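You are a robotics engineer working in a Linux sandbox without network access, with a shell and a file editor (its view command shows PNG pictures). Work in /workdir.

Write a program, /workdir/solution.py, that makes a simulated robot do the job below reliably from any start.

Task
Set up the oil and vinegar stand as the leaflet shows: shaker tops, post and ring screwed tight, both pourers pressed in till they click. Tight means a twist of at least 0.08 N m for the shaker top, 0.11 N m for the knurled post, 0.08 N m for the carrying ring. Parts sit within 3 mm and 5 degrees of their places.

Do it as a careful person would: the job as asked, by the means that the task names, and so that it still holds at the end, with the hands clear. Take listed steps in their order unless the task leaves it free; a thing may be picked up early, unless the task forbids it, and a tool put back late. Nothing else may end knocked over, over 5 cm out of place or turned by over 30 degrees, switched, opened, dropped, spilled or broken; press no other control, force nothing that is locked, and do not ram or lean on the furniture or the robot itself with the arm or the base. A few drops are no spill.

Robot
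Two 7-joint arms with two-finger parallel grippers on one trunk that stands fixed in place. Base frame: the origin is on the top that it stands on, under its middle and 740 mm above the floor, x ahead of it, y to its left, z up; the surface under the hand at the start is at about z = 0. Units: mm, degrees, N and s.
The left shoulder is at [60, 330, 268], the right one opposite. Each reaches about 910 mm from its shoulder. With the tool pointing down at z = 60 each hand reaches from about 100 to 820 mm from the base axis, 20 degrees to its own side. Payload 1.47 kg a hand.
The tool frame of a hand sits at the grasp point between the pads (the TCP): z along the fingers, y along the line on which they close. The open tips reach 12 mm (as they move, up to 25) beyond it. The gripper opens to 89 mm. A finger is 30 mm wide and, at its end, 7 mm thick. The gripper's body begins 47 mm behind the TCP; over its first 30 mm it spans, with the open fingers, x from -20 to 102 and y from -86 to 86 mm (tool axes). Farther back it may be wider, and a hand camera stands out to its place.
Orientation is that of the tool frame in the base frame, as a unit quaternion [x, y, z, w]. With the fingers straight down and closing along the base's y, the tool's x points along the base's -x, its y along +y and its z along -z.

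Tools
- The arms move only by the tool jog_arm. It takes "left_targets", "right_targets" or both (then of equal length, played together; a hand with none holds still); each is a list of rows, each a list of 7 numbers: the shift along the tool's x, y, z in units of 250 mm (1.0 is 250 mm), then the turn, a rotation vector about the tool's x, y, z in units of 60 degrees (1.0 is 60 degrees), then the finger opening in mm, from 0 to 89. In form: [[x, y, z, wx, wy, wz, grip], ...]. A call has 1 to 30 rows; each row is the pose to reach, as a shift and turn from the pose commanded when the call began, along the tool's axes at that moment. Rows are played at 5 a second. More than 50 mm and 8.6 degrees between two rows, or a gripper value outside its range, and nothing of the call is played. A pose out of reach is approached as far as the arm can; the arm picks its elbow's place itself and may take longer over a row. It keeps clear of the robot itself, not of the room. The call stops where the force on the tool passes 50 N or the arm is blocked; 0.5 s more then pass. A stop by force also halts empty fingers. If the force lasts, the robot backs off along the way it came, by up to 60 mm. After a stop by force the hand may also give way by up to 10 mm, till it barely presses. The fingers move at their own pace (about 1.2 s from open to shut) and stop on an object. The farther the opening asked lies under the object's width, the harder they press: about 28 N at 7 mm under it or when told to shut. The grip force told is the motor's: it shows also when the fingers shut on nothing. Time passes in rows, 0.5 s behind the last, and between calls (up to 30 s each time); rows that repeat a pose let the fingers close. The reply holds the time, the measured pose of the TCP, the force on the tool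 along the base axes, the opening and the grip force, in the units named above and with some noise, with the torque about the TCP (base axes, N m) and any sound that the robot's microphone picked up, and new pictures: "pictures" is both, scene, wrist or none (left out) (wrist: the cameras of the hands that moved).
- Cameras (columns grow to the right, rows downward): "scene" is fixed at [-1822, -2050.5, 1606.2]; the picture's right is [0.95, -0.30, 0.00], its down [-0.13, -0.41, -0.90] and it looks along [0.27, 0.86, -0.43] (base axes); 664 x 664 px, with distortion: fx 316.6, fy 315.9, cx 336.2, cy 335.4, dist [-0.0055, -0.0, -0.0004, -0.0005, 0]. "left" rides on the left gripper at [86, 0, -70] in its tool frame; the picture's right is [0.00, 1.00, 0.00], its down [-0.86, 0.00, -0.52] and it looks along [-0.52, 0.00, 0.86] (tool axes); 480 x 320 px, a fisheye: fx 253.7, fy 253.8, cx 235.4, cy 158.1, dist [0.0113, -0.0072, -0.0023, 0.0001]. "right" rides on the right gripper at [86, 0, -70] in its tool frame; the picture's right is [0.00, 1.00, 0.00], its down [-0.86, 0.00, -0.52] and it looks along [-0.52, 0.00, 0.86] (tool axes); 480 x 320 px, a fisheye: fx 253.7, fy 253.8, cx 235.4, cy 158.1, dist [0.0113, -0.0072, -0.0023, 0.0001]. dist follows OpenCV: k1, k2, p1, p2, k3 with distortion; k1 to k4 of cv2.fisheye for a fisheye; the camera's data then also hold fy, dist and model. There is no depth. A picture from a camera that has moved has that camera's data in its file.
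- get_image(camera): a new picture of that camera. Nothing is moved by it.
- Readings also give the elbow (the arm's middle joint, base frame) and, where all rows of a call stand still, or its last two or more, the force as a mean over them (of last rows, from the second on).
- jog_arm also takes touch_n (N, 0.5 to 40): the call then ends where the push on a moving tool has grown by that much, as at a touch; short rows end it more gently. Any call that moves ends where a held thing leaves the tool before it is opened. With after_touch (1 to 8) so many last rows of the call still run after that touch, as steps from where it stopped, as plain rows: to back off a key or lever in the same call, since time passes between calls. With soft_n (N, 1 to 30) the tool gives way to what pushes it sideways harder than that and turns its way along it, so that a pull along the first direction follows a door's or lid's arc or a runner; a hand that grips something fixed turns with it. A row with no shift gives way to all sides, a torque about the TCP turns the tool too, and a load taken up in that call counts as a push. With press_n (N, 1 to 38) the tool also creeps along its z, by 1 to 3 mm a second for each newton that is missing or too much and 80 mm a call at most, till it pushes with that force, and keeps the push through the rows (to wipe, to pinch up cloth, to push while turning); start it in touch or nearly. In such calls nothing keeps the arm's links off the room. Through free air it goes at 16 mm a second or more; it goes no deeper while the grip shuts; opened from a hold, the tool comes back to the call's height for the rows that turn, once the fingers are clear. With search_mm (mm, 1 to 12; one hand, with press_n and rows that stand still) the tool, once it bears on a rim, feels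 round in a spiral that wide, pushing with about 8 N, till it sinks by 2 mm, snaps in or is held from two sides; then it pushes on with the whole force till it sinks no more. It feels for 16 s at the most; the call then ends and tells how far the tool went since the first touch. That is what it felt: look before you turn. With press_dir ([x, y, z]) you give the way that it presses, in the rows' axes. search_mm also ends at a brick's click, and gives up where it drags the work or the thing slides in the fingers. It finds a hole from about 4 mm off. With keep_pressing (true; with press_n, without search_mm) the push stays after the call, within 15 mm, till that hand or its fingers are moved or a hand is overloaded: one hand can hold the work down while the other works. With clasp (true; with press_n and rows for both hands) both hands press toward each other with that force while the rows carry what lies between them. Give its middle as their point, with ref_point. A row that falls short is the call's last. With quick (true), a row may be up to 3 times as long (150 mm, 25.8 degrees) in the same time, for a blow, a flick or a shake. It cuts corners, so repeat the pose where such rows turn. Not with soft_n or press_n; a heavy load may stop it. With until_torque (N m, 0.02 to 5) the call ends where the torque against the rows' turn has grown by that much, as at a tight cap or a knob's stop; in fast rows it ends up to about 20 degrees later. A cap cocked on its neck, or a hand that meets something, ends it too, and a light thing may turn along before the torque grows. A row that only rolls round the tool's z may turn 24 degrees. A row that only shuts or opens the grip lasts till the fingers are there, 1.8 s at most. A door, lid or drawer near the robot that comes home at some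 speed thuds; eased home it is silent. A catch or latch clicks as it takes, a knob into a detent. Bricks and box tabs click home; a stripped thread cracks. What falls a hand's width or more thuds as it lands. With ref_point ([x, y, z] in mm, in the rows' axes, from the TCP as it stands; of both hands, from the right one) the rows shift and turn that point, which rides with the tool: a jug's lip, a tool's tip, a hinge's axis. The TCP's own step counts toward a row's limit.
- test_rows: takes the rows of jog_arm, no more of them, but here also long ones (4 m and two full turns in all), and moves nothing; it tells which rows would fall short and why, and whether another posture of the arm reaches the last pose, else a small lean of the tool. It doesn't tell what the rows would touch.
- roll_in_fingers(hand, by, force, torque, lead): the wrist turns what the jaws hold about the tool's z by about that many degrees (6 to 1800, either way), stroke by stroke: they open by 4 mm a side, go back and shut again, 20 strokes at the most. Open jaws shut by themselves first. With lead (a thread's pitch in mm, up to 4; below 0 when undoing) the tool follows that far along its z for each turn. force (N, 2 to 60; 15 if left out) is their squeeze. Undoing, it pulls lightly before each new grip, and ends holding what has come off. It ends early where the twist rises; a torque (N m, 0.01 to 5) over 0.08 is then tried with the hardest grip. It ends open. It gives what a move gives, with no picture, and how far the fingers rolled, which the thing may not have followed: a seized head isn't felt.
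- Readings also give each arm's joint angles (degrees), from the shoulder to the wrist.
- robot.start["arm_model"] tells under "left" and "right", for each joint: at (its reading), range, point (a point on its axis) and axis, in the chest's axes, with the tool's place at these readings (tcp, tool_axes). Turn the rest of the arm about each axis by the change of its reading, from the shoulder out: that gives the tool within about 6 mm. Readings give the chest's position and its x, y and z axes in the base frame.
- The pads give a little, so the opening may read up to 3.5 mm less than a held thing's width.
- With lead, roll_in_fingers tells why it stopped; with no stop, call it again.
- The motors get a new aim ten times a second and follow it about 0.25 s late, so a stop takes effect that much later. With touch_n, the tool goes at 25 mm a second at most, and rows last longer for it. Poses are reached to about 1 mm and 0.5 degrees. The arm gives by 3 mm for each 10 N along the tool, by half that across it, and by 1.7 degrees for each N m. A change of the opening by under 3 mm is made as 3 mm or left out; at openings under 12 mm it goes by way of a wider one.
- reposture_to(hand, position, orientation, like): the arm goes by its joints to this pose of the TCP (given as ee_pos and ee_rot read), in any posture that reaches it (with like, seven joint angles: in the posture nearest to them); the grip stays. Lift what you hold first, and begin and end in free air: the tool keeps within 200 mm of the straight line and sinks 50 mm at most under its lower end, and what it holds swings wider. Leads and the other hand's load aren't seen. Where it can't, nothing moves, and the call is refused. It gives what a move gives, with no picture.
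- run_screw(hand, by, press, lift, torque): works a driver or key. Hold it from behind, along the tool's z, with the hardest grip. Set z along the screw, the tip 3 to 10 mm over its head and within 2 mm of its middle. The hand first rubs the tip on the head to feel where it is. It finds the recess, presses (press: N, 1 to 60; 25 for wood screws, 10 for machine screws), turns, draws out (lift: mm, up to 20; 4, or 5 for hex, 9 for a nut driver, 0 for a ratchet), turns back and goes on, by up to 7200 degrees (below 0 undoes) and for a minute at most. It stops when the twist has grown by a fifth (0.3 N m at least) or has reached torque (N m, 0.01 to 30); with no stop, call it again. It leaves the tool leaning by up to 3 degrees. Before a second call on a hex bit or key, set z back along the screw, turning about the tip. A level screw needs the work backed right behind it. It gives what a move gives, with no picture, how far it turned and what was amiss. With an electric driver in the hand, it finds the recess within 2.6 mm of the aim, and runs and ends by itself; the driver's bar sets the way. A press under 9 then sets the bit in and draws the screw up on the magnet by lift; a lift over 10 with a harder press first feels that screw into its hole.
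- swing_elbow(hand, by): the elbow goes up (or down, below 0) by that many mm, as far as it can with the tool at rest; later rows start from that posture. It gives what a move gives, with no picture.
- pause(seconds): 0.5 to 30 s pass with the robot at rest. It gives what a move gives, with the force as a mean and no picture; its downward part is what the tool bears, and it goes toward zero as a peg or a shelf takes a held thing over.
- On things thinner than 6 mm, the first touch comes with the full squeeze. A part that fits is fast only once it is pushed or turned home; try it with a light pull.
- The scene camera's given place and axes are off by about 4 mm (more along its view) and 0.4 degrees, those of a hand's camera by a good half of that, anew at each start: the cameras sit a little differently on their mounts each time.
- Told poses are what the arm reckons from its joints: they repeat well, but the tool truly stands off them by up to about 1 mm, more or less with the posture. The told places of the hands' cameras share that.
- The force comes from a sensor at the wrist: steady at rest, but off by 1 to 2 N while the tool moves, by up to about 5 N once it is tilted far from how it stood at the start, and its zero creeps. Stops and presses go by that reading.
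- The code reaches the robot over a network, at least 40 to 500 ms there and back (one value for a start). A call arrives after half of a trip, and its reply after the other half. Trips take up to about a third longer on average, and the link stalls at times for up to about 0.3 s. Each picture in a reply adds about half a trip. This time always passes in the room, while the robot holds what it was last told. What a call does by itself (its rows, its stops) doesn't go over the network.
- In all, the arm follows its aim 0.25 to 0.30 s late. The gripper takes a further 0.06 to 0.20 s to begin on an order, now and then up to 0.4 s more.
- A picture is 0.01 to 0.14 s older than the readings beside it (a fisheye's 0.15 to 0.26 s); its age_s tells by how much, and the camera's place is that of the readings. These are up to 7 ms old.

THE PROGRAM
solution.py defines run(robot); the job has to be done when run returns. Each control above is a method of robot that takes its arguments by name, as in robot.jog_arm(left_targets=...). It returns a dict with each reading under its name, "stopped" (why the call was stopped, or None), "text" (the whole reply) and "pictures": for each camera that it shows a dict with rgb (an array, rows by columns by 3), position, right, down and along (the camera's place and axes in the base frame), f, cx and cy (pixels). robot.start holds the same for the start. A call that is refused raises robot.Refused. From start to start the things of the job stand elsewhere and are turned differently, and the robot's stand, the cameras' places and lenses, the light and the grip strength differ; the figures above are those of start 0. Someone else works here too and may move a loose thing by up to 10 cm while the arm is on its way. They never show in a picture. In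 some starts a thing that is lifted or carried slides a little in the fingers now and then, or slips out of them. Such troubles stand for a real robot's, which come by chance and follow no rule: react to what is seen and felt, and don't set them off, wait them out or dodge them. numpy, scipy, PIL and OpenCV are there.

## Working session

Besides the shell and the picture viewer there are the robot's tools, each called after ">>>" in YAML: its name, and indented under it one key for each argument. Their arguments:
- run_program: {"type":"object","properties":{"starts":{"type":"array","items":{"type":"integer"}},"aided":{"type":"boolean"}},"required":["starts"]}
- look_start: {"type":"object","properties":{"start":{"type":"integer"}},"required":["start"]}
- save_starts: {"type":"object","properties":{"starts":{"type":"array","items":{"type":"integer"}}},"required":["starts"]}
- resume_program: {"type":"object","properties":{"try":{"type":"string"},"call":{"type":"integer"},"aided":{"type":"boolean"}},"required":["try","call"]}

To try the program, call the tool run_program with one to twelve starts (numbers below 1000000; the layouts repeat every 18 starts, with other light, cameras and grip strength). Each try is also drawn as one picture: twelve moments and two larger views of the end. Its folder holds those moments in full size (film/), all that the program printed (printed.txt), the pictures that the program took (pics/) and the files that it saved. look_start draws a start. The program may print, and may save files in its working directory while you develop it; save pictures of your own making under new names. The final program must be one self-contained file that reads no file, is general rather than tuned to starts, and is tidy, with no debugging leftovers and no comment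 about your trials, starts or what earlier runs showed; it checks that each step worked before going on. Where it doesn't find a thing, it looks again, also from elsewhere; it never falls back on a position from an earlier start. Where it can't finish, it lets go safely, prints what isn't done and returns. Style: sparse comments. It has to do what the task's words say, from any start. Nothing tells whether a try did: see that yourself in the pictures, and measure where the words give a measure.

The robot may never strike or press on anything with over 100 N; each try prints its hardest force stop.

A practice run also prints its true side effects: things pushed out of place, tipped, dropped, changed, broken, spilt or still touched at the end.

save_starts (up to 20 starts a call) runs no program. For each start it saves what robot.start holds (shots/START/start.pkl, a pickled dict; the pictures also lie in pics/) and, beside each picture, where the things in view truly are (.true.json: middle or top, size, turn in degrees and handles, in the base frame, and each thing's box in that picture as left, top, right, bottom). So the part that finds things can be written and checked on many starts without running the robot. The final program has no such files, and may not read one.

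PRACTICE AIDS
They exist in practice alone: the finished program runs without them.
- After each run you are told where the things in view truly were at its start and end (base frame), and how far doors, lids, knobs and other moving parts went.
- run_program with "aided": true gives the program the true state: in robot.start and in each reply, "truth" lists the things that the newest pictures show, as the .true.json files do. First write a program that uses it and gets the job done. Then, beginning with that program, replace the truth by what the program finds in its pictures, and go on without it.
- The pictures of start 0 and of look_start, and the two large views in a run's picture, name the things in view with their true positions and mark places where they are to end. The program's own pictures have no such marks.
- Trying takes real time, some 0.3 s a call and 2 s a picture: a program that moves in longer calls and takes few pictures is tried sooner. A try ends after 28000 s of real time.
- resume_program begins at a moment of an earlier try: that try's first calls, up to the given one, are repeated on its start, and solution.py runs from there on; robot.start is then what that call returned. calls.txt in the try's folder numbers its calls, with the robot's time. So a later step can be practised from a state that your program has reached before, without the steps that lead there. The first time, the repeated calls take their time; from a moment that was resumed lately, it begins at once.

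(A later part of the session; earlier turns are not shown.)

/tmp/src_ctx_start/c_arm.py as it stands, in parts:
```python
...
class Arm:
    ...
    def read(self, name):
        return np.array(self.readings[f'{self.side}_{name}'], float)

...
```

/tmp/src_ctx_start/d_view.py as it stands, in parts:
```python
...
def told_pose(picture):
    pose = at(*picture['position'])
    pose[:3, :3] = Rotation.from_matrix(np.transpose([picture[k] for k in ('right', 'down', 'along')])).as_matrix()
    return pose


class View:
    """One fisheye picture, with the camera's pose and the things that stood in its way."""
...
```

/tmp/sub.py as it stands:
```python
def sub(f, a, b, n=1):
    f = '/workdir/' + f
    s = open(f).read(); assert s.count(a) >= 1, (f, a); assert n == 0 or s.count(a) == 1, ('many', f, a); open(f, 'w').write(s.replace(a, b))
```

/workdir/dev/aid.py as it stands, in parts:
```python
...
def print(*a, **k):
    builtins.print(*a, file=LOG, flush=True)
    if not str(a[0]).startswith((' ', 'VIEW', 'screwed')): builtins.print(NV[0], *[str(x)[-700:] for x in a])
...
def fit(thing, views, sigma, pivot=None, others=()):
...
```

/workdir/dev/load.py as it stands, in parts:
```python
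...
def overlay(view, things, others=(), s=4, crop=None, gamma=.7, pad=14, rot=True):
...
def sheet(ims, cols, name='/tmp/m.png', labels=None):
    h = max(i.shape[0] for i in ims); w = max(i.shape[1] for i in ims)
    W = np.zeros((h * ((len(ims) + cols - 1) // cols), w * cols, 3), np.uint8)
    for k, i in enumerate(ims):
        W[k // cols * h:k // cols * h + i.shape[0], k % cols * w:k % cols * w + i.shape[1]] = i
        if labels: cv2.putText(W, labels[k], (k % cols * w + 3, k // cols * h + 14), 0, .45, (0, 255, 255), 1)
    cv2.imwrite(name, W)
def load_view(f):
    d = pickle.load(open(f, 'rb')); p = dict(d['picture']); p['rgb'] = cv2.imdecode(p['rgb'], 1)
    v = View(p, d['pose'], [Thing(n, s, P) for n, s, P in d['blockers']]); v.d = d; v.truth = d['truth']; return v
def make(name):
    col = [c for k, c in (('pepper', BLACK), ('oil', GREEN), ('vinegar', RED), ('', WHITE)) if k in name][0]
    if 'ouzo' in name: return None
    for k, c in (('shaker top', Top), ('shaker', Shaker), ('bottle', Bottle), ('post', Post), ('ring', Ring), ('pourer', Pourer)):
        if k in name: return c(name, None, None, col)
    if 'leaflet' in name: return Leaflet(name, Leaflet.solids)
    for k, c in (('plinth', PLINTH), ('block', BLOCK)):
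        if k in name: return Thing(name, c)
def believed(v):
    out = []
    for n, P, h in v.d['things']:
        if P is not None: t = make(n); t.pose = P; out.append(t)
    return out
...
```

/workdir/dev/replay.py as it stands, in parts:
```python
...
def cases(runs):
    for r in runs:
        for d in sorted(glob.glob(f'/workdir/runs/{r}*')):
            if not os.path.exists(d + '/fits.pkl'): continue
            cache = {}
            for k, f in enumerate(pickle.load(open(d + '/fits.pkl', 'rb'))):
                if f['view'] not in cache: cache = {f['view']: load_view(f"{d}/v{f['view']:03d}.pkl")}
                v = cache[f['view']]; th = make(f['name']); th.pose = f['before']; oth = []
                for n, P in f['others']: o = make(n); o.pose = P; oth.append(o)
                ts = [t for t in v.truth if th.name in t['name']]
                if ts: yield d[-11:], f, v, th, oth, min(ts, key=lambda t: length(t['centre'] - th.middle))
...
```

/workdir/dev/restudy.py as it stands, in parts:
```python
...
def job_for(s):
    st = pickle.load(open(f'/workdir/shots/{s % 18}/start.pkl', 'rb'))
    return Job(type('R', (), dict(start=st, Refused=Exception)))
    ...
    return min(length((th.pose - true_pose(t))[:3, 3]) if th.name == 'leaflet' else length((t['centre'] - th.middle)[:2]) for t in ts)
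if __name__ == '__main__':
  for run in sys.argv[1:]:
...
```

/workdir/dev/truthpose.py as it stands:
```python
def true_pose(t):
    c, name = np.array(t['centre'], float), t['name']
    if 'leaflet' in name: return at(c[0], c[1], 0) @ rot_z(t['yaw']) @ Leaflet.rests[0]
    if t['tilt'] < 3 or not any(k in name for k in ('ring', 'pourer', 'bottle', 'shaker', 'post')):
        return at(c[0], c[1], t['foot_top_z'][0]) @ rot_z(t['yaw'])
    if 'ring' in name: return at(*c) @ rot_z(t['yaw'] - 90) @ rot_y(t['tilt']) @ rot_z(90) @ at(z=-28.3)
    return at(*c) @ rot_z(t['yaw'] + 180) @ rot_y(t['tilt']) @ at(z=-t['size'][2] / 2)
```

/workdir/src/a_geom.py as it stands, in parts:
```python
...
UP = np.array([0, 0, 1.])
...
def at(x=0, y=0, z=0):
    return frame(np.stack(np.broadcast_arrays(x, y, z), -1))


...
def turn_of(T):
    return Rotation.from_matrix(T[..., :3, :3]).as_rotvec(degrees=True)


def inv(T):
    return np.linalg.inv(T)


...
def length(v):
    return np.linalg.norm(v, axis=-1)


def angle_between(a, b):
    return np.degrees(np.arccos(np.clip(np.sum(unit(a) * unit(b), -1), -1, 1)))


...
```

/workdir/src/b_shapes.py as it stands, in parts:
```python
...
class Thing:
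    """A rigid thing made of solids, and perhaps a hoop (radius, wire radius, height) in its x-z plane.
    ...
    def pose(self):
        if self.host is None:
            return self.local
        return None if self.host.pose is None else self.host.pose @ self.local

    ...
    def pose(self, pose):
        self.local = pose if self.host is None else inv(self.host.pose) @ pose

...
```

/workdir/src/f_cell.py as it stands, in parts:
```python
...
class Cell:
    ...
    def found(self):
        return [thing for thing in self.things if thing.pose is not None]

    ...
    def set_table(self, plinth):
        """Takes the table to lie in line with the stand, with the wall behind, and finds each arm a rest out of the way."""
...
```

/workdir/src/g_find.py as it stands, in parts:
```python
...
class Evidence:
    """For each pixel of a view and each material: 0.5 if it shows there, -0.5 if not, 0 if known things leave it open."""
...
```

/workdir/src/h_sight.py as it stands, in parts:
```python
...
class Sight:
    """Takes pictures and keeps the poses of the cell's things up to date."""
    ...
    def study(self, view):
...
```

View /tmp/m.png

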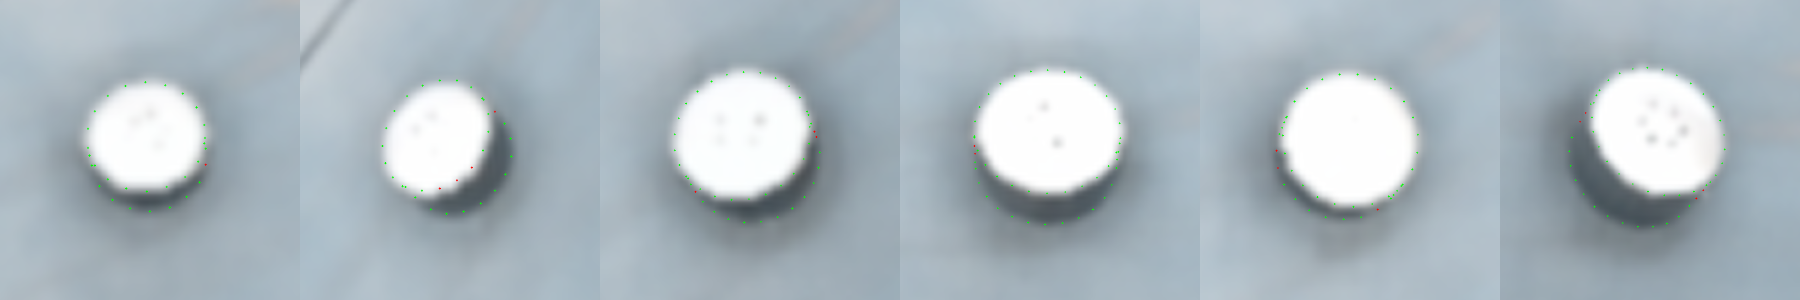

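```bash
cd /workdir && cat > /tmp/t.py <<'EOF'
exec(open('/workdir/dev/restudy.py').read().split("if __name__")[0])
job=job_for(9); cell,sight=job.cell,job.sight
_c=Sight.confirm
def c(self,thing,pose,ev,lean):
    r=_c(self,thing,pose,ev,lean)
    if 'top' in thing.name: print('   confirm',np.round(pose[:3,3]),np.round(pose[2,2],1),len(ev),lean,r)
    return r
Sight.confirm=c
for f in sorted(glob.glob('runs/032_start9/v???.pkl'))[:38]:
    v=load_view(f); v.evidence=Evidence(v,cell.found()); t0=time.time(); sight.study(v); print(f[-7:-4], [t.name for t in cell.things if t.local is None], round(time.time()-t0,1))
EOF
python /tmp/t.py 2>&1 | tail -50 | cut -c1-150; grep -n "VIEW\|found" runs/032_start9/log.txt | cut -c1-90 | grep -B1 found | tail -12
```

```text
001 ['plinth', 'leaflet', 'block', 'oil bottle', 'vinegar bottle', 'salt shaker', 'pepper shaker', 'knurled post', 'carrying ring', 'pourer', 'pourer'
002 ['leaflet', 'block', 'pepper shaker', 'knurled post', 'carrying ring', 'pourer', 'pourer', 'shaker top', 'shaker top'] 1.9
003 ['leaflet', 'block', 'knurled post', 'carrying ring', 'pourer', 'pourer', 'shaker top', 'shaker top'] 0.6
004 ['leaflet', 'block', 'knurled post', 'carrying ring', 'pourer', 'pourer', 'shaker top', 'shaker top'] 0.7
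005 ['block', 'knurled post', 'carrying ring', 'pourer', 'pourer', 'shaker top', 'shaker top'] 0.8
006 ['pourer', 'pourer', 'shaker top', 'shaker top'] 0.9
007 ['pourer', 'shaker top', 'shaker top'] 1.9
008 ['pourer', 'shaker top', 'shaker top'] 0.2
009 ['pourer', 'shaker top', 'shaker top'] 0.3
010 ['pourer', 'shaker top', 'shaker top'] 0.1
011 ['pourer', 'shaker top', 'shaker top'] 0.3
012 ['pourer', 'shaker top', 'shaker top'] 0.3
013 ['pourer', 'shaker top', 'shaker top'] 0.3
014 ['pourer', 'shaker top', 'shaker top'] 0.3
015 ['pourer', 'shaker top', 'shaker top'] 0.3
   confirm [197.  85.  16.] 0.0 9 False False
   confirm [ 149. -456.   16.] 0.0 9 False False
   confirm [ 152. -485.   16.] 0.0 7 False False
   confirm [ 179. -491.   16.] 0.0 7 False False
   confirm [ 179. -169.   17.] -1.0 13 False True
   confirm [198.  84.  16.] 0.0 10 False False
   confirm [ 140. -448.   16.] 0.0 8 False False
   confirm [ 174. -486.   17.] 0.0 8 False False
   confirm [140.  91.  16.] 0.0 7 False False
   confirm [124.  87.  -0.] 1.0 7 False False
   confirm [198.  84.  17.] 0.0 10 False False
   confirm [ 482. -478.   -0.] 1.0 3 False True
016 [] 2.2
017 [] 0.0
018 [] 0.0
019 [] 0.0
020 [] 0.0
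021 [] 0.0
022 [] 0.0
023 [] 0.0
024 [] 0.0
025 [] 0.0
026 [] 0.0
027 [] 0.0
028 [] 0.0
029 [] 0.0
030 [] 0.0
031 [] 0.0
032 [] 0.0
033 [] 0.0
034 [] 0.0
035 [] 0.0
036 [] 0.0
037 [] 0.0
038 [] 0.0
36:VIEW 7 search right cpu 8
37:  found pourer [ 673.8 -135.4   11. ] truth [673.0, -133.0, 11.0] -68.0 90 err [ 0.8 -2
--
83:VIEW 22 search right cpu 27
84:not found: pourer, shaker top, shaker top
--
91:VIEW 25 search right cpu 31
92:  found pourer [ 577.  -449.5   11. ] truth [575.0, -449.0, 11.0] -42.0 90 err [ 2.  -0
93:  found shaker top [ 187.8 -170.8    8.5] truth [185.0, -172.0, 9.0] -144.0 0 err [ 2.8
--
131:VIEW 42 search right cpu 68
132:not found: shaker top
```

```bash
cd /workdir && cat > /tmp/t.py <<'EOF'
exec(open('/workdir/dev/restudy.py').read().split("if __name__")[0])
job=job_for(9); cell,sight=job.cell,job.sight
known=load_view('runs/032_start9/v026.pkl').d['things']
for t,(n,P,h) in zip(cell.things,known): t.local=P
print([(n, None if P is None else np.round(P[:3,3])) for n,P,h in known])
cell.set_table(cell.things[0].pose)
_c=Sight.confirm
def c(self,thing,pose,ev,lean):
    r=_c(self,thing,pose,ev,lean)
    if 'top' in thing.name: print('   confirm',np.round(pose[:3,3]),np.round(pose[2,2],1),len(ev),lean,r)
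    return r
Sight.confirm=c
for k,f in enumerate(sorted(glob.glob('runs/032_start9/v???.pkl'))[:42]):
    v=load_view(f); v.evidence=Evidence(v,believed(v)); t0=time.time()
    if k<33: sight.evidence.append(v.evidence); v.evidence.searched={(t,l) for t in cell.things for l in (False,True)}; continue
    sight.study(v); print(f[-7:-4], [t.name for t in cell.things if t.local is None], round(time.time()-t0,1))
EOF
python /tmp/t.py 2>&1 | tail -40 | cut -c1-700
```

```text
   confirm [ 547. -781.   21.] -0.8 6 True False
   confirm [ 480. -788.   14.] 0.4 7 True False
   confirm [ 499. -802.   21.] -0.7 6 True False
038 ['shaker top'] 0.9
   confirm [ 477. -477.   17.] 0.0 9 False False
   confirm [ 550. -785.   -0.] 1.0 7 False False
   confirm [ 493. -798.   16.] 0.0 8 False False
   confirm [ 565. -797.   -0.] 1.0 7 False False
   confirm [ 488. -472.   11.] 0.6 10 True False
   confirm [ 480. -789.   14.] 0.4 8 True False
   confirm [ 546. -784.    1.] 1.0 7 True False
   confirm [ 444. -768.   19.] -0.4 8 True False
039 ['shaker top'] 0.9
   confirm [ 477. -478.   16.] 0.0 11 False False
   confirm [ 552. -788.   -0.] 1.0 8 False False
   confirm [ 489. -788.   16.] 0.0 9 False False
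   confirm [ 448. -759.   17.] 0.0 9 False False
   confirm [ 477. -474.   20.] -0.6 11 True False
   confirm [ 490. -791.   17.] -0.2 9 True False
   confirm [ 549. -786.    1.] 1.0 8 True False
   confirm [ 447. -770.   20.] -0.4 9 True False
040 ['shaker top'] 1.0
   confirm [ 476. -471.   16.] 0.0 12 False False
   confirm [ 475. -472.   16.] 0.0 12 False False
   confirm [ 490. -796.   16.] 0.0 10 False False
   confirm [ 438. -767.   17.] 0.0 10 False False
   confirm [ 487. -476.   11.] 0.7 11 True False
   confirm [ 487. -476.   10.] 0.7 12 True False
   confirm [ 483. -784.   20.] -0.6 10 True False
   confirm [ 448. -754.   13.] 0.4 10 True False
041 ['shaker top'] 1.0
   confirm [ 475. -474.   17.] 0.0 13 False False
   confirm [ 476. -472.   16.] 0.0 13 False False
   confirm [ 484. -790.   16.] 0.0 11 False False
   confirm [ 547. -784.   16.] 0.0 10 False False
   confirm [ 488. -474.   12.] 0.6 13 True False
   confirm [ 483. -794.   12.] 0.6 11 True False
   confirm [ 437. -769.   15.] 0.1 11 True False
   confirm [ 548. -786.   16.] -1.0 10 True False
042 ['shaker top'] 1.0
```

```bash
cd /workdir && cat > /tmp/t.py <<'EOF'
exec(open('/workdir/dev/load.py').read())
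ims=[];lab=[]
for run in sorted(glob.glob('runs/03[02]_start*')):
    if not os.path.exists(run+'/fits.pkl'): continue
    F=[f for f in pickle.load(open(run+'/fits.pkl','rb')) if f['held'] and 'post' in f['name']]
    if not F: continue
    f=F[0]; v=load_view(f"{run}/v{f['view']:03d}.pkl"); t=make(f['name']); t.pose=f['before']
    x=[x for x in v.truth if 'post' in x['name']][0]; e=x['centre']-t.middle; t.pose=at(*e)@t.pose
    im=overlay(v,[t],s=4,gamma=.6,rot=False); ims.append(im[60:1180,760:1140][::-1,::-1]); lab.append(run[-7:]+' %.0f'%angle_between(v.d['tcp'][:3,2],-UP))
ims=[cv2.resize(np.ascontiguousarray(i),None,fx=.75,fy=.75,interpolation=cv2.INTER_AREA) for i in ims]
print(len(ims)); sheet(ims[:6],6,labels=lab)
EOF
python /tmp/t.py
```

```text
11
```

View /tmp/m.png

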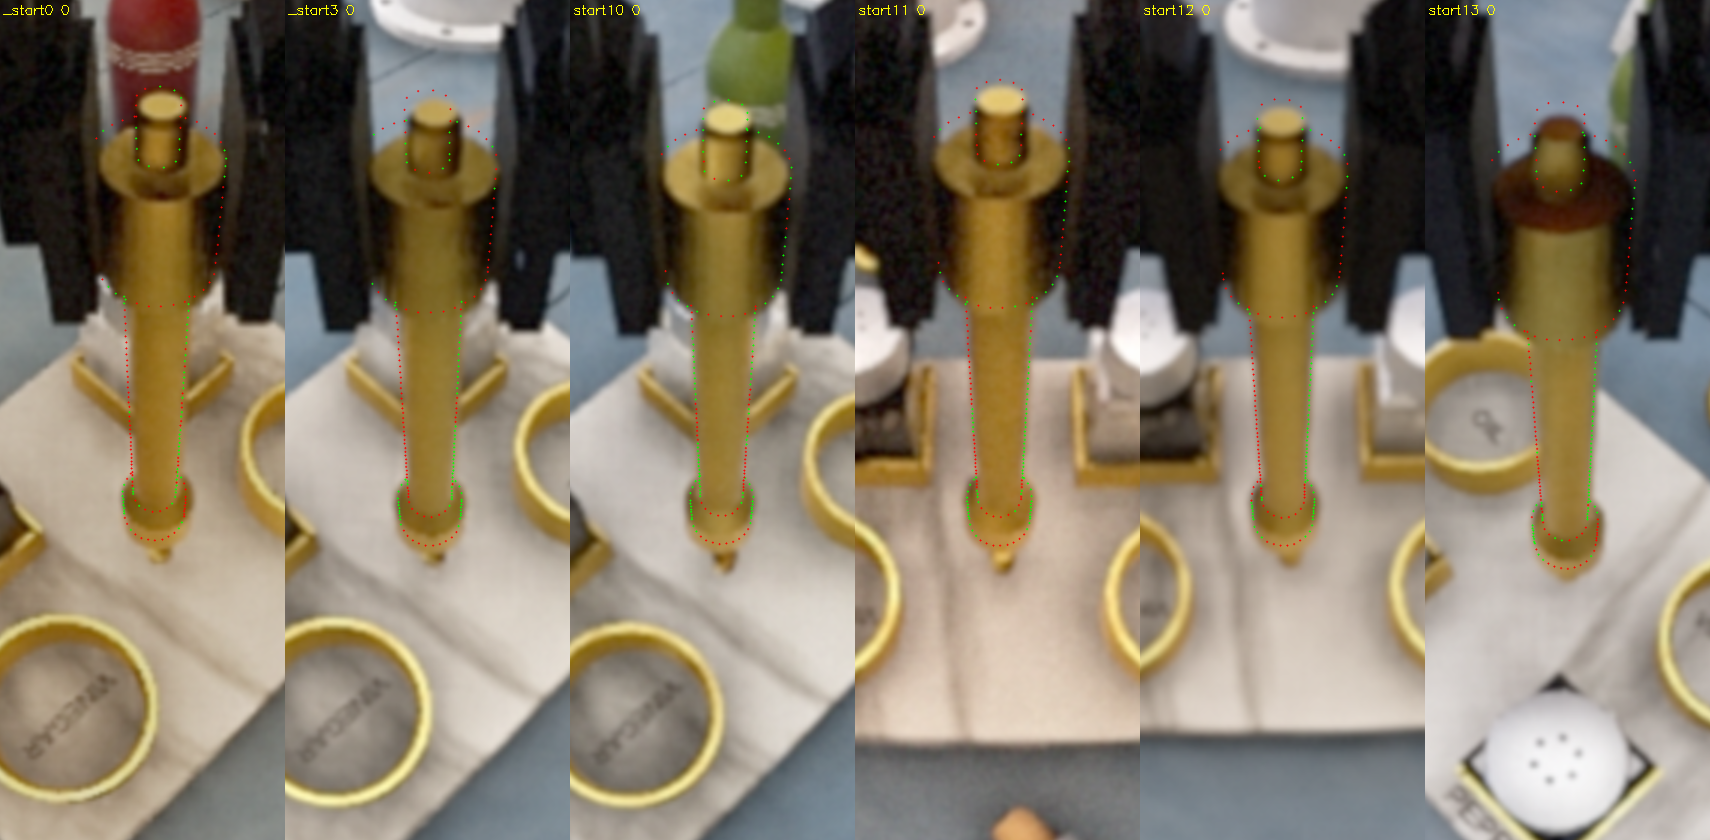

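```bash
cd /workdir && cat > dev/bias.py <<'EOF'
exec(open('/workdir/dev/load.py').read())
R=[]
for run in sorted(glob.glob('/workdir/runs/03[02-9]_start*')):
    if not os.path.exists(run+'/fits.pkl'): continue
    S={}; seen=set()
    for f in pickle.load(open(run+'/fits.pkl','rb')):
        if f['name']!='plinth' or f['view'] in seen: continue
        seen.add(f['view']); v=load_view(f"{run}/v{f['view']:03d}.pkl")
        x=[x for x in v.truth if 'plinth' in x['name']]
        if not x or length(f['before'][:3,3]-v.eye)>330 or angle_between(v.d['tcp'][:3,2],-UP)>20: continue
        t=Thing('plinth',f['solids'],f['before']); oth=[]
        for n,P in f['others']: o=make(n); o.pose=P; oth.append(o)
        u=fit(t,[v],[3,3,3,0,0,2],None,oth)
        if u>.6: S.setdefault(v.d['side'],[]).append(v.d['tcp'][:3,:3].T@(t.pose[:3,3]-[*x[0]['centre'][:2],0]))
    for k,e in S.items():
        if len(e)>1: print(run[-11:],k[0],len(e),np.mean(e,0),np.std(e,0)); R.append(np.mean(e,0))
print(np.mean(R,0),np.std(R,0))
EOF
python dev/bias.py
```

```text
/030_start0 r 4 [ 0.18 -0.68  2.06] [0.32 0.22 0.39]
/030_start0 l 20 [ 0.47 -0.68  0.98] [0.61 0.6  0.29]
/030_start1 l 8 [ 0.67 -0.58  0.56] [0.67 0.77 0.25]
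/030_start1 r 2 [0.53 0.18 1.27] [0.04 0.02 0.13]
/030_start2 l 5 [ 0.6  -0.59  0.34] [0.06 0.4  0.15]
/030_start3 r 10 [ 1.16 -0.15  0.86] [0.35 0.28 0.37]
/030_start3 l 19 [0.62 0.19 1.25] [0.5  0.47 0.54]
/032_start1 l 14 [0.35 0.11 0.8 ] [0.99 0.87 0.94]
032_start10 l 25 [ 1.01 -0.03  1.31] [0.54 0.3  0.65]
032_start10 r 5 [0.95 0.19 1.09] [0.13 0.6  0.53]
032_start11 r 9 [0.42 0.07 0.81] [0.47 0.46 0.39]
032_start11 l 4 [ 0.41 -0.52  0.33] [0.1  0.46 0.14]
032_start12 l 7 [ 0.78 -0.91  1.23] [0.69 0.32 0.47]
032_start12 r 6 [ 0.71 -0.95  0.71] [0.21 0.34 0.39]
032_start13 l 19 [ 0.5  -0.38  1.34] [0.31 0.41 0.5 ]
032_start13 r 5 [ 1.07 -0.35  0.95] [0.24 0.65 0.13]
/032_start2 l 13 [ 0.7  -0.51  0.73] [0.35 0.38 0.55]
/032_start2 r 14 [0.51 0.04 1.51] [0.89 0.61 0.47]
/032_start4 l 9 [ 0.3  -0.26  0.94] [0.91 0.83 0.75]
/032_start4 r 6 [ 0.06 -0.69  1.31] [0.65 0.61 0.4 ]
/032_start5 l 17 [0.33 0.06 1.1 ] [0.38 0.56 0.79]
/032_start5 r 7 [ 1.13 -0.51  1.05] [0.63 0.34 0.27]
/032_start6 l 19 [ 0.54 -0.12  1.01] [0.44 0.28 0.38]
/032_start6 r 2 [ 1.04 -0.74  0.64] [0.03 0.13 0.23]
/032_start7 l 18 [ 0.39 -0.78  1.29] [0.43 0.42 0.58]
/032_start8 l 14 [0.52 0.09 1.23] [0.55 0.55 0.37]
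/032_start8 r 9 [ 1.19 -0.09  0.65] [0.68 0.38 0.12]
[ 0.64 -0.32  1.01] [0.3  0.36 0.37]
```

```bash
cd /workdir && cat dev/cal.py | head -30; cat > /tmp/t.py <<'EOF'
exec(open('/workdir/dev/load.py').read())
R=[]
for run in sorted(glob.glob('/workdir/runs/0[23][289]_start*')+glob.glob('/workdir/runs/030_start*')):
    last={}
    for f in sorted(glob.glob(run+'/v???.pkl'))[:10]:
        d=pickle.load(open(f,'rb')); last[d['side']]=d
    for s,d in last.items():
        D=inv(d['tcp'])@d['pose']@inv(told_pose(d['picture']))@d['tcp']
        told=inv(d['tcp'])@told_pose(d['picture']); mine=inv(d['tcp'])@d['pose']
        R.append(np.r_[mine[:3,3]-told[:3,3],turn_of(D)])
R=np.array(R); print(len(R),R.mean(0),R.std(0))
EOF
python /tmp/t.py
```

```text
exec(open('/workdir/dev/load.py').read())
exec(open('/workdir/dev/truthpose.py').read())
def gn(items, x0=np.zeros(6), sigma=np.array([3,3,4,.4,.4,.4]), n=8):
    # items: (view, thing); correction D in camera frame applied to every view
    x = np.zeros(6); base = [v.pose.copy() for v, _ in items]
    E = [v.visible_edges(t, v.others.get(t.name, [])) for v, t in items]
    for it in range(n):
        A = np.diag(1 / sigma ** 2); b = -x / sigma ** 2
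        for (v, t), P, e in zip(items, base, E):
            if len(e) < 20: continue
            v.pose = P @ frame(x[:3], x[3:]); uv, nn, c = v.across_edges(t.pose, e, 4); off, st = nearest_edge(c)
            J = []
            for k in range(6):
                d = x.copy(); d[k] += .01; v.pose = P @ frame(d[:3], d[3:]); J.append(np.sum((v.project(apply(t.pose, e[:, :3])) - uv) * nn, 1) / .01)
            J = np.array(J).T; w = st / (st + 15) / (1 + (off / (2 if it < 4 else .7)) ** 2) ** 2 * .1
            A = A + (J.T * w) @ J; b = b + (J.T * w) @ off
        x = x + np.linalg.solve(A, b)
    for (v, t), P in zip(items, base): v.pose = P
    return x, np.sqrt(np.diag(np.linalg.inv(A)))
for run in sys.argv[1:]:
  for folder in sorted(glob.glob(f'/workdir/runs/{run}*')):
    vs = views(os.path.basename(folder) + '/')if False else [load_view(f) for f in sorted(glob.glob(folder + '/v???.pkl'))]
    for side in HANDS:
        items = []; errs = []
        for v in vs:
            if v.d['side'] != side: continue
            ts = []
            for t in v.truth:
                th = make(t['name'])
                if th is None: continue
67 [-0.08  0.5   1.14 -0.02  0.07  0.02] [2.11 1.75 2.59 0.13 0.12 0.1 ]
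```

```bash
cd /workdir && cp -r src /tmp/src_032 && cat /tmp/sub.py && python - <<'EOF'
exec(open('/tmp/sub.py').read())
sub('dev/load.py', "    v = View(p, d['pose'],", "    if int(f.split('runs/')[-1][:3]) <= 32: d['pose'] = d['tcp'] @ at(-.6, .3, -1) @ inv(d['tcp']) @ d['pose']\n    v = View(p, d['pose'],")
EOF
cat > dev/evalfit.py <<'EOF'
# evalfit.py RUNS... : errors of logged fits, replayed with the present code (PATCH env)
exec(open('/workdir/dev/load.py').read())
import collections
def rebuild(f):
    t = make(f['name'])
    if f['name'] == 'plinth' or len(f['solids']) > len(t.solids) + 1: return None
    return t
def all_cases(runs):
    for r in runs:
        for d in sorted(glob.glob(f'/workdir/runs/{r}*')):
            if not os.path.exists(d + '/fits.pkl'): continue
            seen = set(); cache = {}
            for f in pickle.load(open(d + '/fits.pkl', 'rb')):
                if (f['view'], f['name']) in seen: continue
                seen.add((f['view'], f['name']))
                if f['view'] not in cache: cache = {f['view']: load_view(f"{d}/v{f['view']:03d}.pkl")}
                v = cache[f['view']]; oth = []
                for n, P in f['others']: o = make(n); o.pose = P; oth.append(o)
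                th = make(f['name']); th.pose = f['before']
                if f['name'] == 'plinth':
                    names = [(n, P) for n, P, h in v.d['things'] if h not in (None, 'left', 'right') and P is not None]
                    P0 = v.d['things'][0][1]
                    th = Thing('plinth', np.vstack([th.solids] + [make(n).solids + np.r_[(inv(P0) @ P)[:3, 3], [0] * 6] for n, P in names]), f['before'])
                ts = [t for t in v.truth if th.name in t['name']]
                if ts: yield d[-11:], f, v, th, oth, min(ts, key=lambda t: length(t['centre'] - th.middle))
def sig(f, th): return f['sigma']
if __name__ == '__main__':
    if os.environ.get('PATCH'): exec(open(os.environ['PATCH']).read())
    S = collections.defaultdict(list); rng = np.random.default_rng(1); t0 = time.time(); seen = collections.Counter()
    for d, f, v, th, oth, t in all_cases(sys.argv[1:]):
        key = th.name.replace('shaker top', 'top').replace('knurled ', '').replace('carrying ', '').replace('vinegar ', '').replace('oil ', '').split()[0] + ' ' + ('held' if f['held'] else v.d['why'][:5])
        if 'leaflet' in key or os.environ.get('ONLY', '') not in key: continue
        seen[d, key] += 1
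        off = lambda: th.middle - t['centre'] if th.name != 'plinth' else th.pose[:3, 3] - [*t['centre'][:2], 0]
        if length(off()) > 6 or seen[d, key] > 2 or abs(t['tilt'] - angle_between(th.pose[:3, 2], UP)) > 12: continue
        u = fit(th, [v], sig(f, th), f['pivot'], oth); e = v.d['tcp'][:3, :3].T @ off(); tl = abs(t['tilt'] - angle_between(th.pose[:3, 2], UP))
        a = rng.uniform(0, 6.3); th.pose = at(*(rng.uniform(25, 70) * np.array([np.cos(a), np.sin(a), 0]))) @ f['before']
        w = fit(th, [v], f['sigma'], None, oth) if not f['held'] else 0
        S[key].append([u, length(e), w, *e, tl])
    for k in sorted(S):
        a = np.array(S[k])
        if len(a) > 3: print(f'{k:14s} n {len(a):2d} support min {np.nanmin(a[:,0]):.2f} mean {np.nanmean(a[:,0]):.2f} | absent mean {np.nanmean(a[:,2]):.2f} max {np.nanmax(a[:,2]):.2f} | err mean {a[:,1].mean():.2f} max {a[:,1].max():.1f} bias', np.round(a[:, 3:6].mean(0), 1), 'tilt %.1f %.1f' % (a[:, 6].mean(), a[:, 6].max()))
    a = np.vstack(list(S.values())); print('all', np.nanmean(a, 0), time.time() - t0)
EOF
export OMP_NUM_THREADS=1; python dev/evalfit.py 030 032 2>/dev/null | tee /tmp/base.txt
```

```text
def sub(f, a, b, n=1):
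    f = '/workdir/' + f
    s = open(f).read(); assert s.count(a) >= 1, (f, a); assert n == 0 or s.count(a) == 1, ('many', f, a); open(f, 'w').write(s.replace(a, b))
block pick     n 21 support min 0.61 mean 0.86 | absent mean 0.29 max 0.85 | err mean 1.07 max 2.3 bias [-0.3  0.1 -0. ] tilt 0.0 0.0
bottle bring   n 15 support min 0.49 mean 0.73 | absent mean 0.35 max 0.75 | err mean 1.18 max 2.1 bias [-0.   0.3  1. ] tilt 0.0 0.0
bottle check   n 16 support min 0.57 mean 0.70 | absent mean 0.27 max 0.42 | err mean 1.06 max 1.7 bias [0.5 0.2 0.1] tilt 0.5 0.8
bottle held    n 16 support min 0.57 mean 0.69 | absent mean 0.00 max 0.00 | err mean 1.04 max 1.8 bias [ 0.5  0.2 -0.5] tilt 0.5 0.9
bottle pick    n 19 support min 0.50 mean 0.65 | absent mean 0.22 max 0.54 | err mean 0.91 max 3.9 bias [-0.5  0.1  0. ] tilt 0.0 0.0
pepper bring   n 11 support min 0.56 mean 0.69 | absent mean 0.26 max 0.57 | err mean 1.32 max 2.0 bias [0.1 0.3 0.9] tilt 0.0 0.0
pepper check   n 15 support min 0.68 mean 0.79 | absent mean 0.25 max 0.49 | err mean 2.31 max 4.9 bias [-0.4 -0.1  2.1] tilt 0.8 1.2
pepper held    n 15 support min 0.54 mean 0.70 | absent mean 0.00 max 0.00 | err mean 1.50 max 2.4 bias [-1.2  0.2  0.4] tilt 1.7 2.9
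pepper pick    n 20 support min 0.49 mean 0.74 | absent mean 0.19 max 0.48 | err mean 0.77 max 1.4 bias [-0.   0.   0.5] tilt 0.0 0.0
plinth bring   n 30 support min 0.66 mean 0.80 | absent mean 0.19 max 0.47 | err mean 0.67 max 1.7 bias [-0.1  0.  -0.1] tilt 0.0 0.0
plinth check   n 30 support min 0.66 mean 0.77 | absent mean 0.19 max 0.42 | err mean 0.72 max 1.8 bias [ 0. -0.  0.] tilt 0.0 0.0
plinth pick    n 26 support min 0.69 mean 0.81 | absent mean 0.23 max 0.76 | err mean 1.03 max 2.7 bias [-0.4  0.   0.3] tilt 0.0 0.0
plinth reach   n 26 support min 0.59 mean 0.72 | absent mean 0.18 max 0.32 | err mean 0.89 max 2.0 bias [ 0.1  0.2 -0. ] tilt 0.0 0.0
post bring     n  9 support min 0.42 mean 0.54 | absent mean 0.04 max 0.13 | err mean 2.03 max 3.2 bias [-0.5  0.2  1.8] tilt 0.0 0.0
post check     n 17 support min 0.49 mean 0.63 | absent mean 0.12 max 0.24 | err mean 1.05 max 2.9 bias [ 0.4 -0.   0.5] tilt 0.5 0.9
post held      n 16 support min 0.42 mean 0.59 | absent mean 0.00 max 0.00 | err mean 1.96 max 5.9 bias [-0.9  0.   1.3] tilt 0.8 1.5
post pick      n 15 support min 0.39 mean 0.64 | absent mean 0.14 max 0.35 | err mean 1.52 max 4.9 bias [-1.2 -0.1  0.4] tilt 0.1 1.6
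post reach     n  9 support min 0.52 mean 0.63 | absent mean 0.13 max 0.33 | err mean 0.95 max 1.4 bias [0.1 0.3 0.5] tilt 0.0 0.0
pourer check   n 15 support min 0.68 mean 0.79 | absent mean 0.23 max 0.53 | err mean 2.18 max 3.7 bias [-0.6  0.1  0.6] tilt 0.4 1.0
pourer held    n 15 support min 0.69 mean 0.79 | absent mean 0.00 max 0.00 | err mean 1.32 max 1.9 bias [-0.5  0.4 -0.9] tilt 0.8 1.6
pourer pick    n 19 support min 0.58 mean 0.74 | absent mean 0.17 max 0.53 | err mean 1.61 max 2.6 bias [-0.8  0.1 -0. ] tilt 0.0 0.0
pourer reach   n 16 support min 0.73 mean 0.82 | absent mean 0.19 max 0.52 | err mean 1.02 max 1.8 bias [ 0.8 -0.   0.1] tilt 0.0 0.0
ring check     n 17 support min 0.53 mean 0.71 | absent mean 0.12 max 0.27 | err mean 2.50 max 4.0 bias [-0.2  0.1  1.5] tilt 0.4 1.0
ring held      n  9 support min 0.55 mean 0.68 | absent mean 0.00 max 0.00 | err mean 0.72 max 1.8 bias [-0.5  0.3 -0.1] tilt 0.8 1.7
ring pick      n  9 support min 0.61 mean 0.72 | absent mean 0.07 max 0.19 | err mean 0.89 max 2.1 bias [-0.6 -0.1  0.3] tilt 0.0 0.0
ring reach     n  9 support min 0.59 mean 0.69 | absent mean 0.07 max 0.24 | err mean 2.06 max 4.1 bias [1.4 0.1 1.3] tilt 0.0 0.0
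salt bring     n 14 support min 0.64 mean 0.73 | absent mean 0.21 max 0.35 | err mean 1.29 max 1.8 bias [-0.1  0.1  1. ] tilt 0.0 0.0
salt check     n 15 support min 0.63 mean 0.83 | absent mean 0.18 max 0.36 | err mean 1.00 max 2.0 bias [0.1 0.  0.3] tilt 0.4 0.8
salt held      n 16 support min 0.52 mean 0.72 | absent mean 0.00 max 0.00 | err mean 1.23 max 5.7 bias [-0.   0.3 -0.4] tilt 1.2 2.7
salt pick      n 18 support min 0.48 mean 0.76 | absent mean 0.15 max 0.29 | err mean 0.79 max 1.4 bias [0.2 0.2 0.5] tilt 0.0 0.0
top bring      n 13 support min 0.89 mean 0.93 | absent mean 0.10 max 0.26 | err mean 1.38 max 2.0 bias [ 0.5 -0.2  0.4] tilt 0.0 0.0
top check      n 28 support min 0.66 mean 0.85 | absent mean 0.17 max 0.43 | err mean 1.46 max 4.3 bias [ 0.6  0.  -0.2] tilt 0.5 1.0
top held       n 24 support min 0.57 mean 0.77 | absent mean 0.00 max 0.00 | err mean 1.08 max 3.7 bias [ 0.3  0.2 -0.3] tilt 1.8 3.5
top pick       n 23 support min 0.60 mean 0.84 | absent mean 0.12 max 0.64 | err mean 0.93 max 1.6 bias [0.3 0.1 0.5] tilt 0.0 0.0
top reach      n 24 support min 0.57 mean 0.77 | absent mean 0.22 max 0.58 | err mean 0.75 max 1.8 bias [-0.1  0.2  0.3] tilt 0.0 0.0
top searc      n  5 support min 0.91 mean 0.93 | absent mean 0.20 max 0.58 | err mean 1.41 max 2.3 bias [ 0.2 -0.5  0.6] tilt 0.0 0.0
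all [ 0.75  1.21  0.15 -0.07  0.09  0.32  0.31] 52.77737283706665
```

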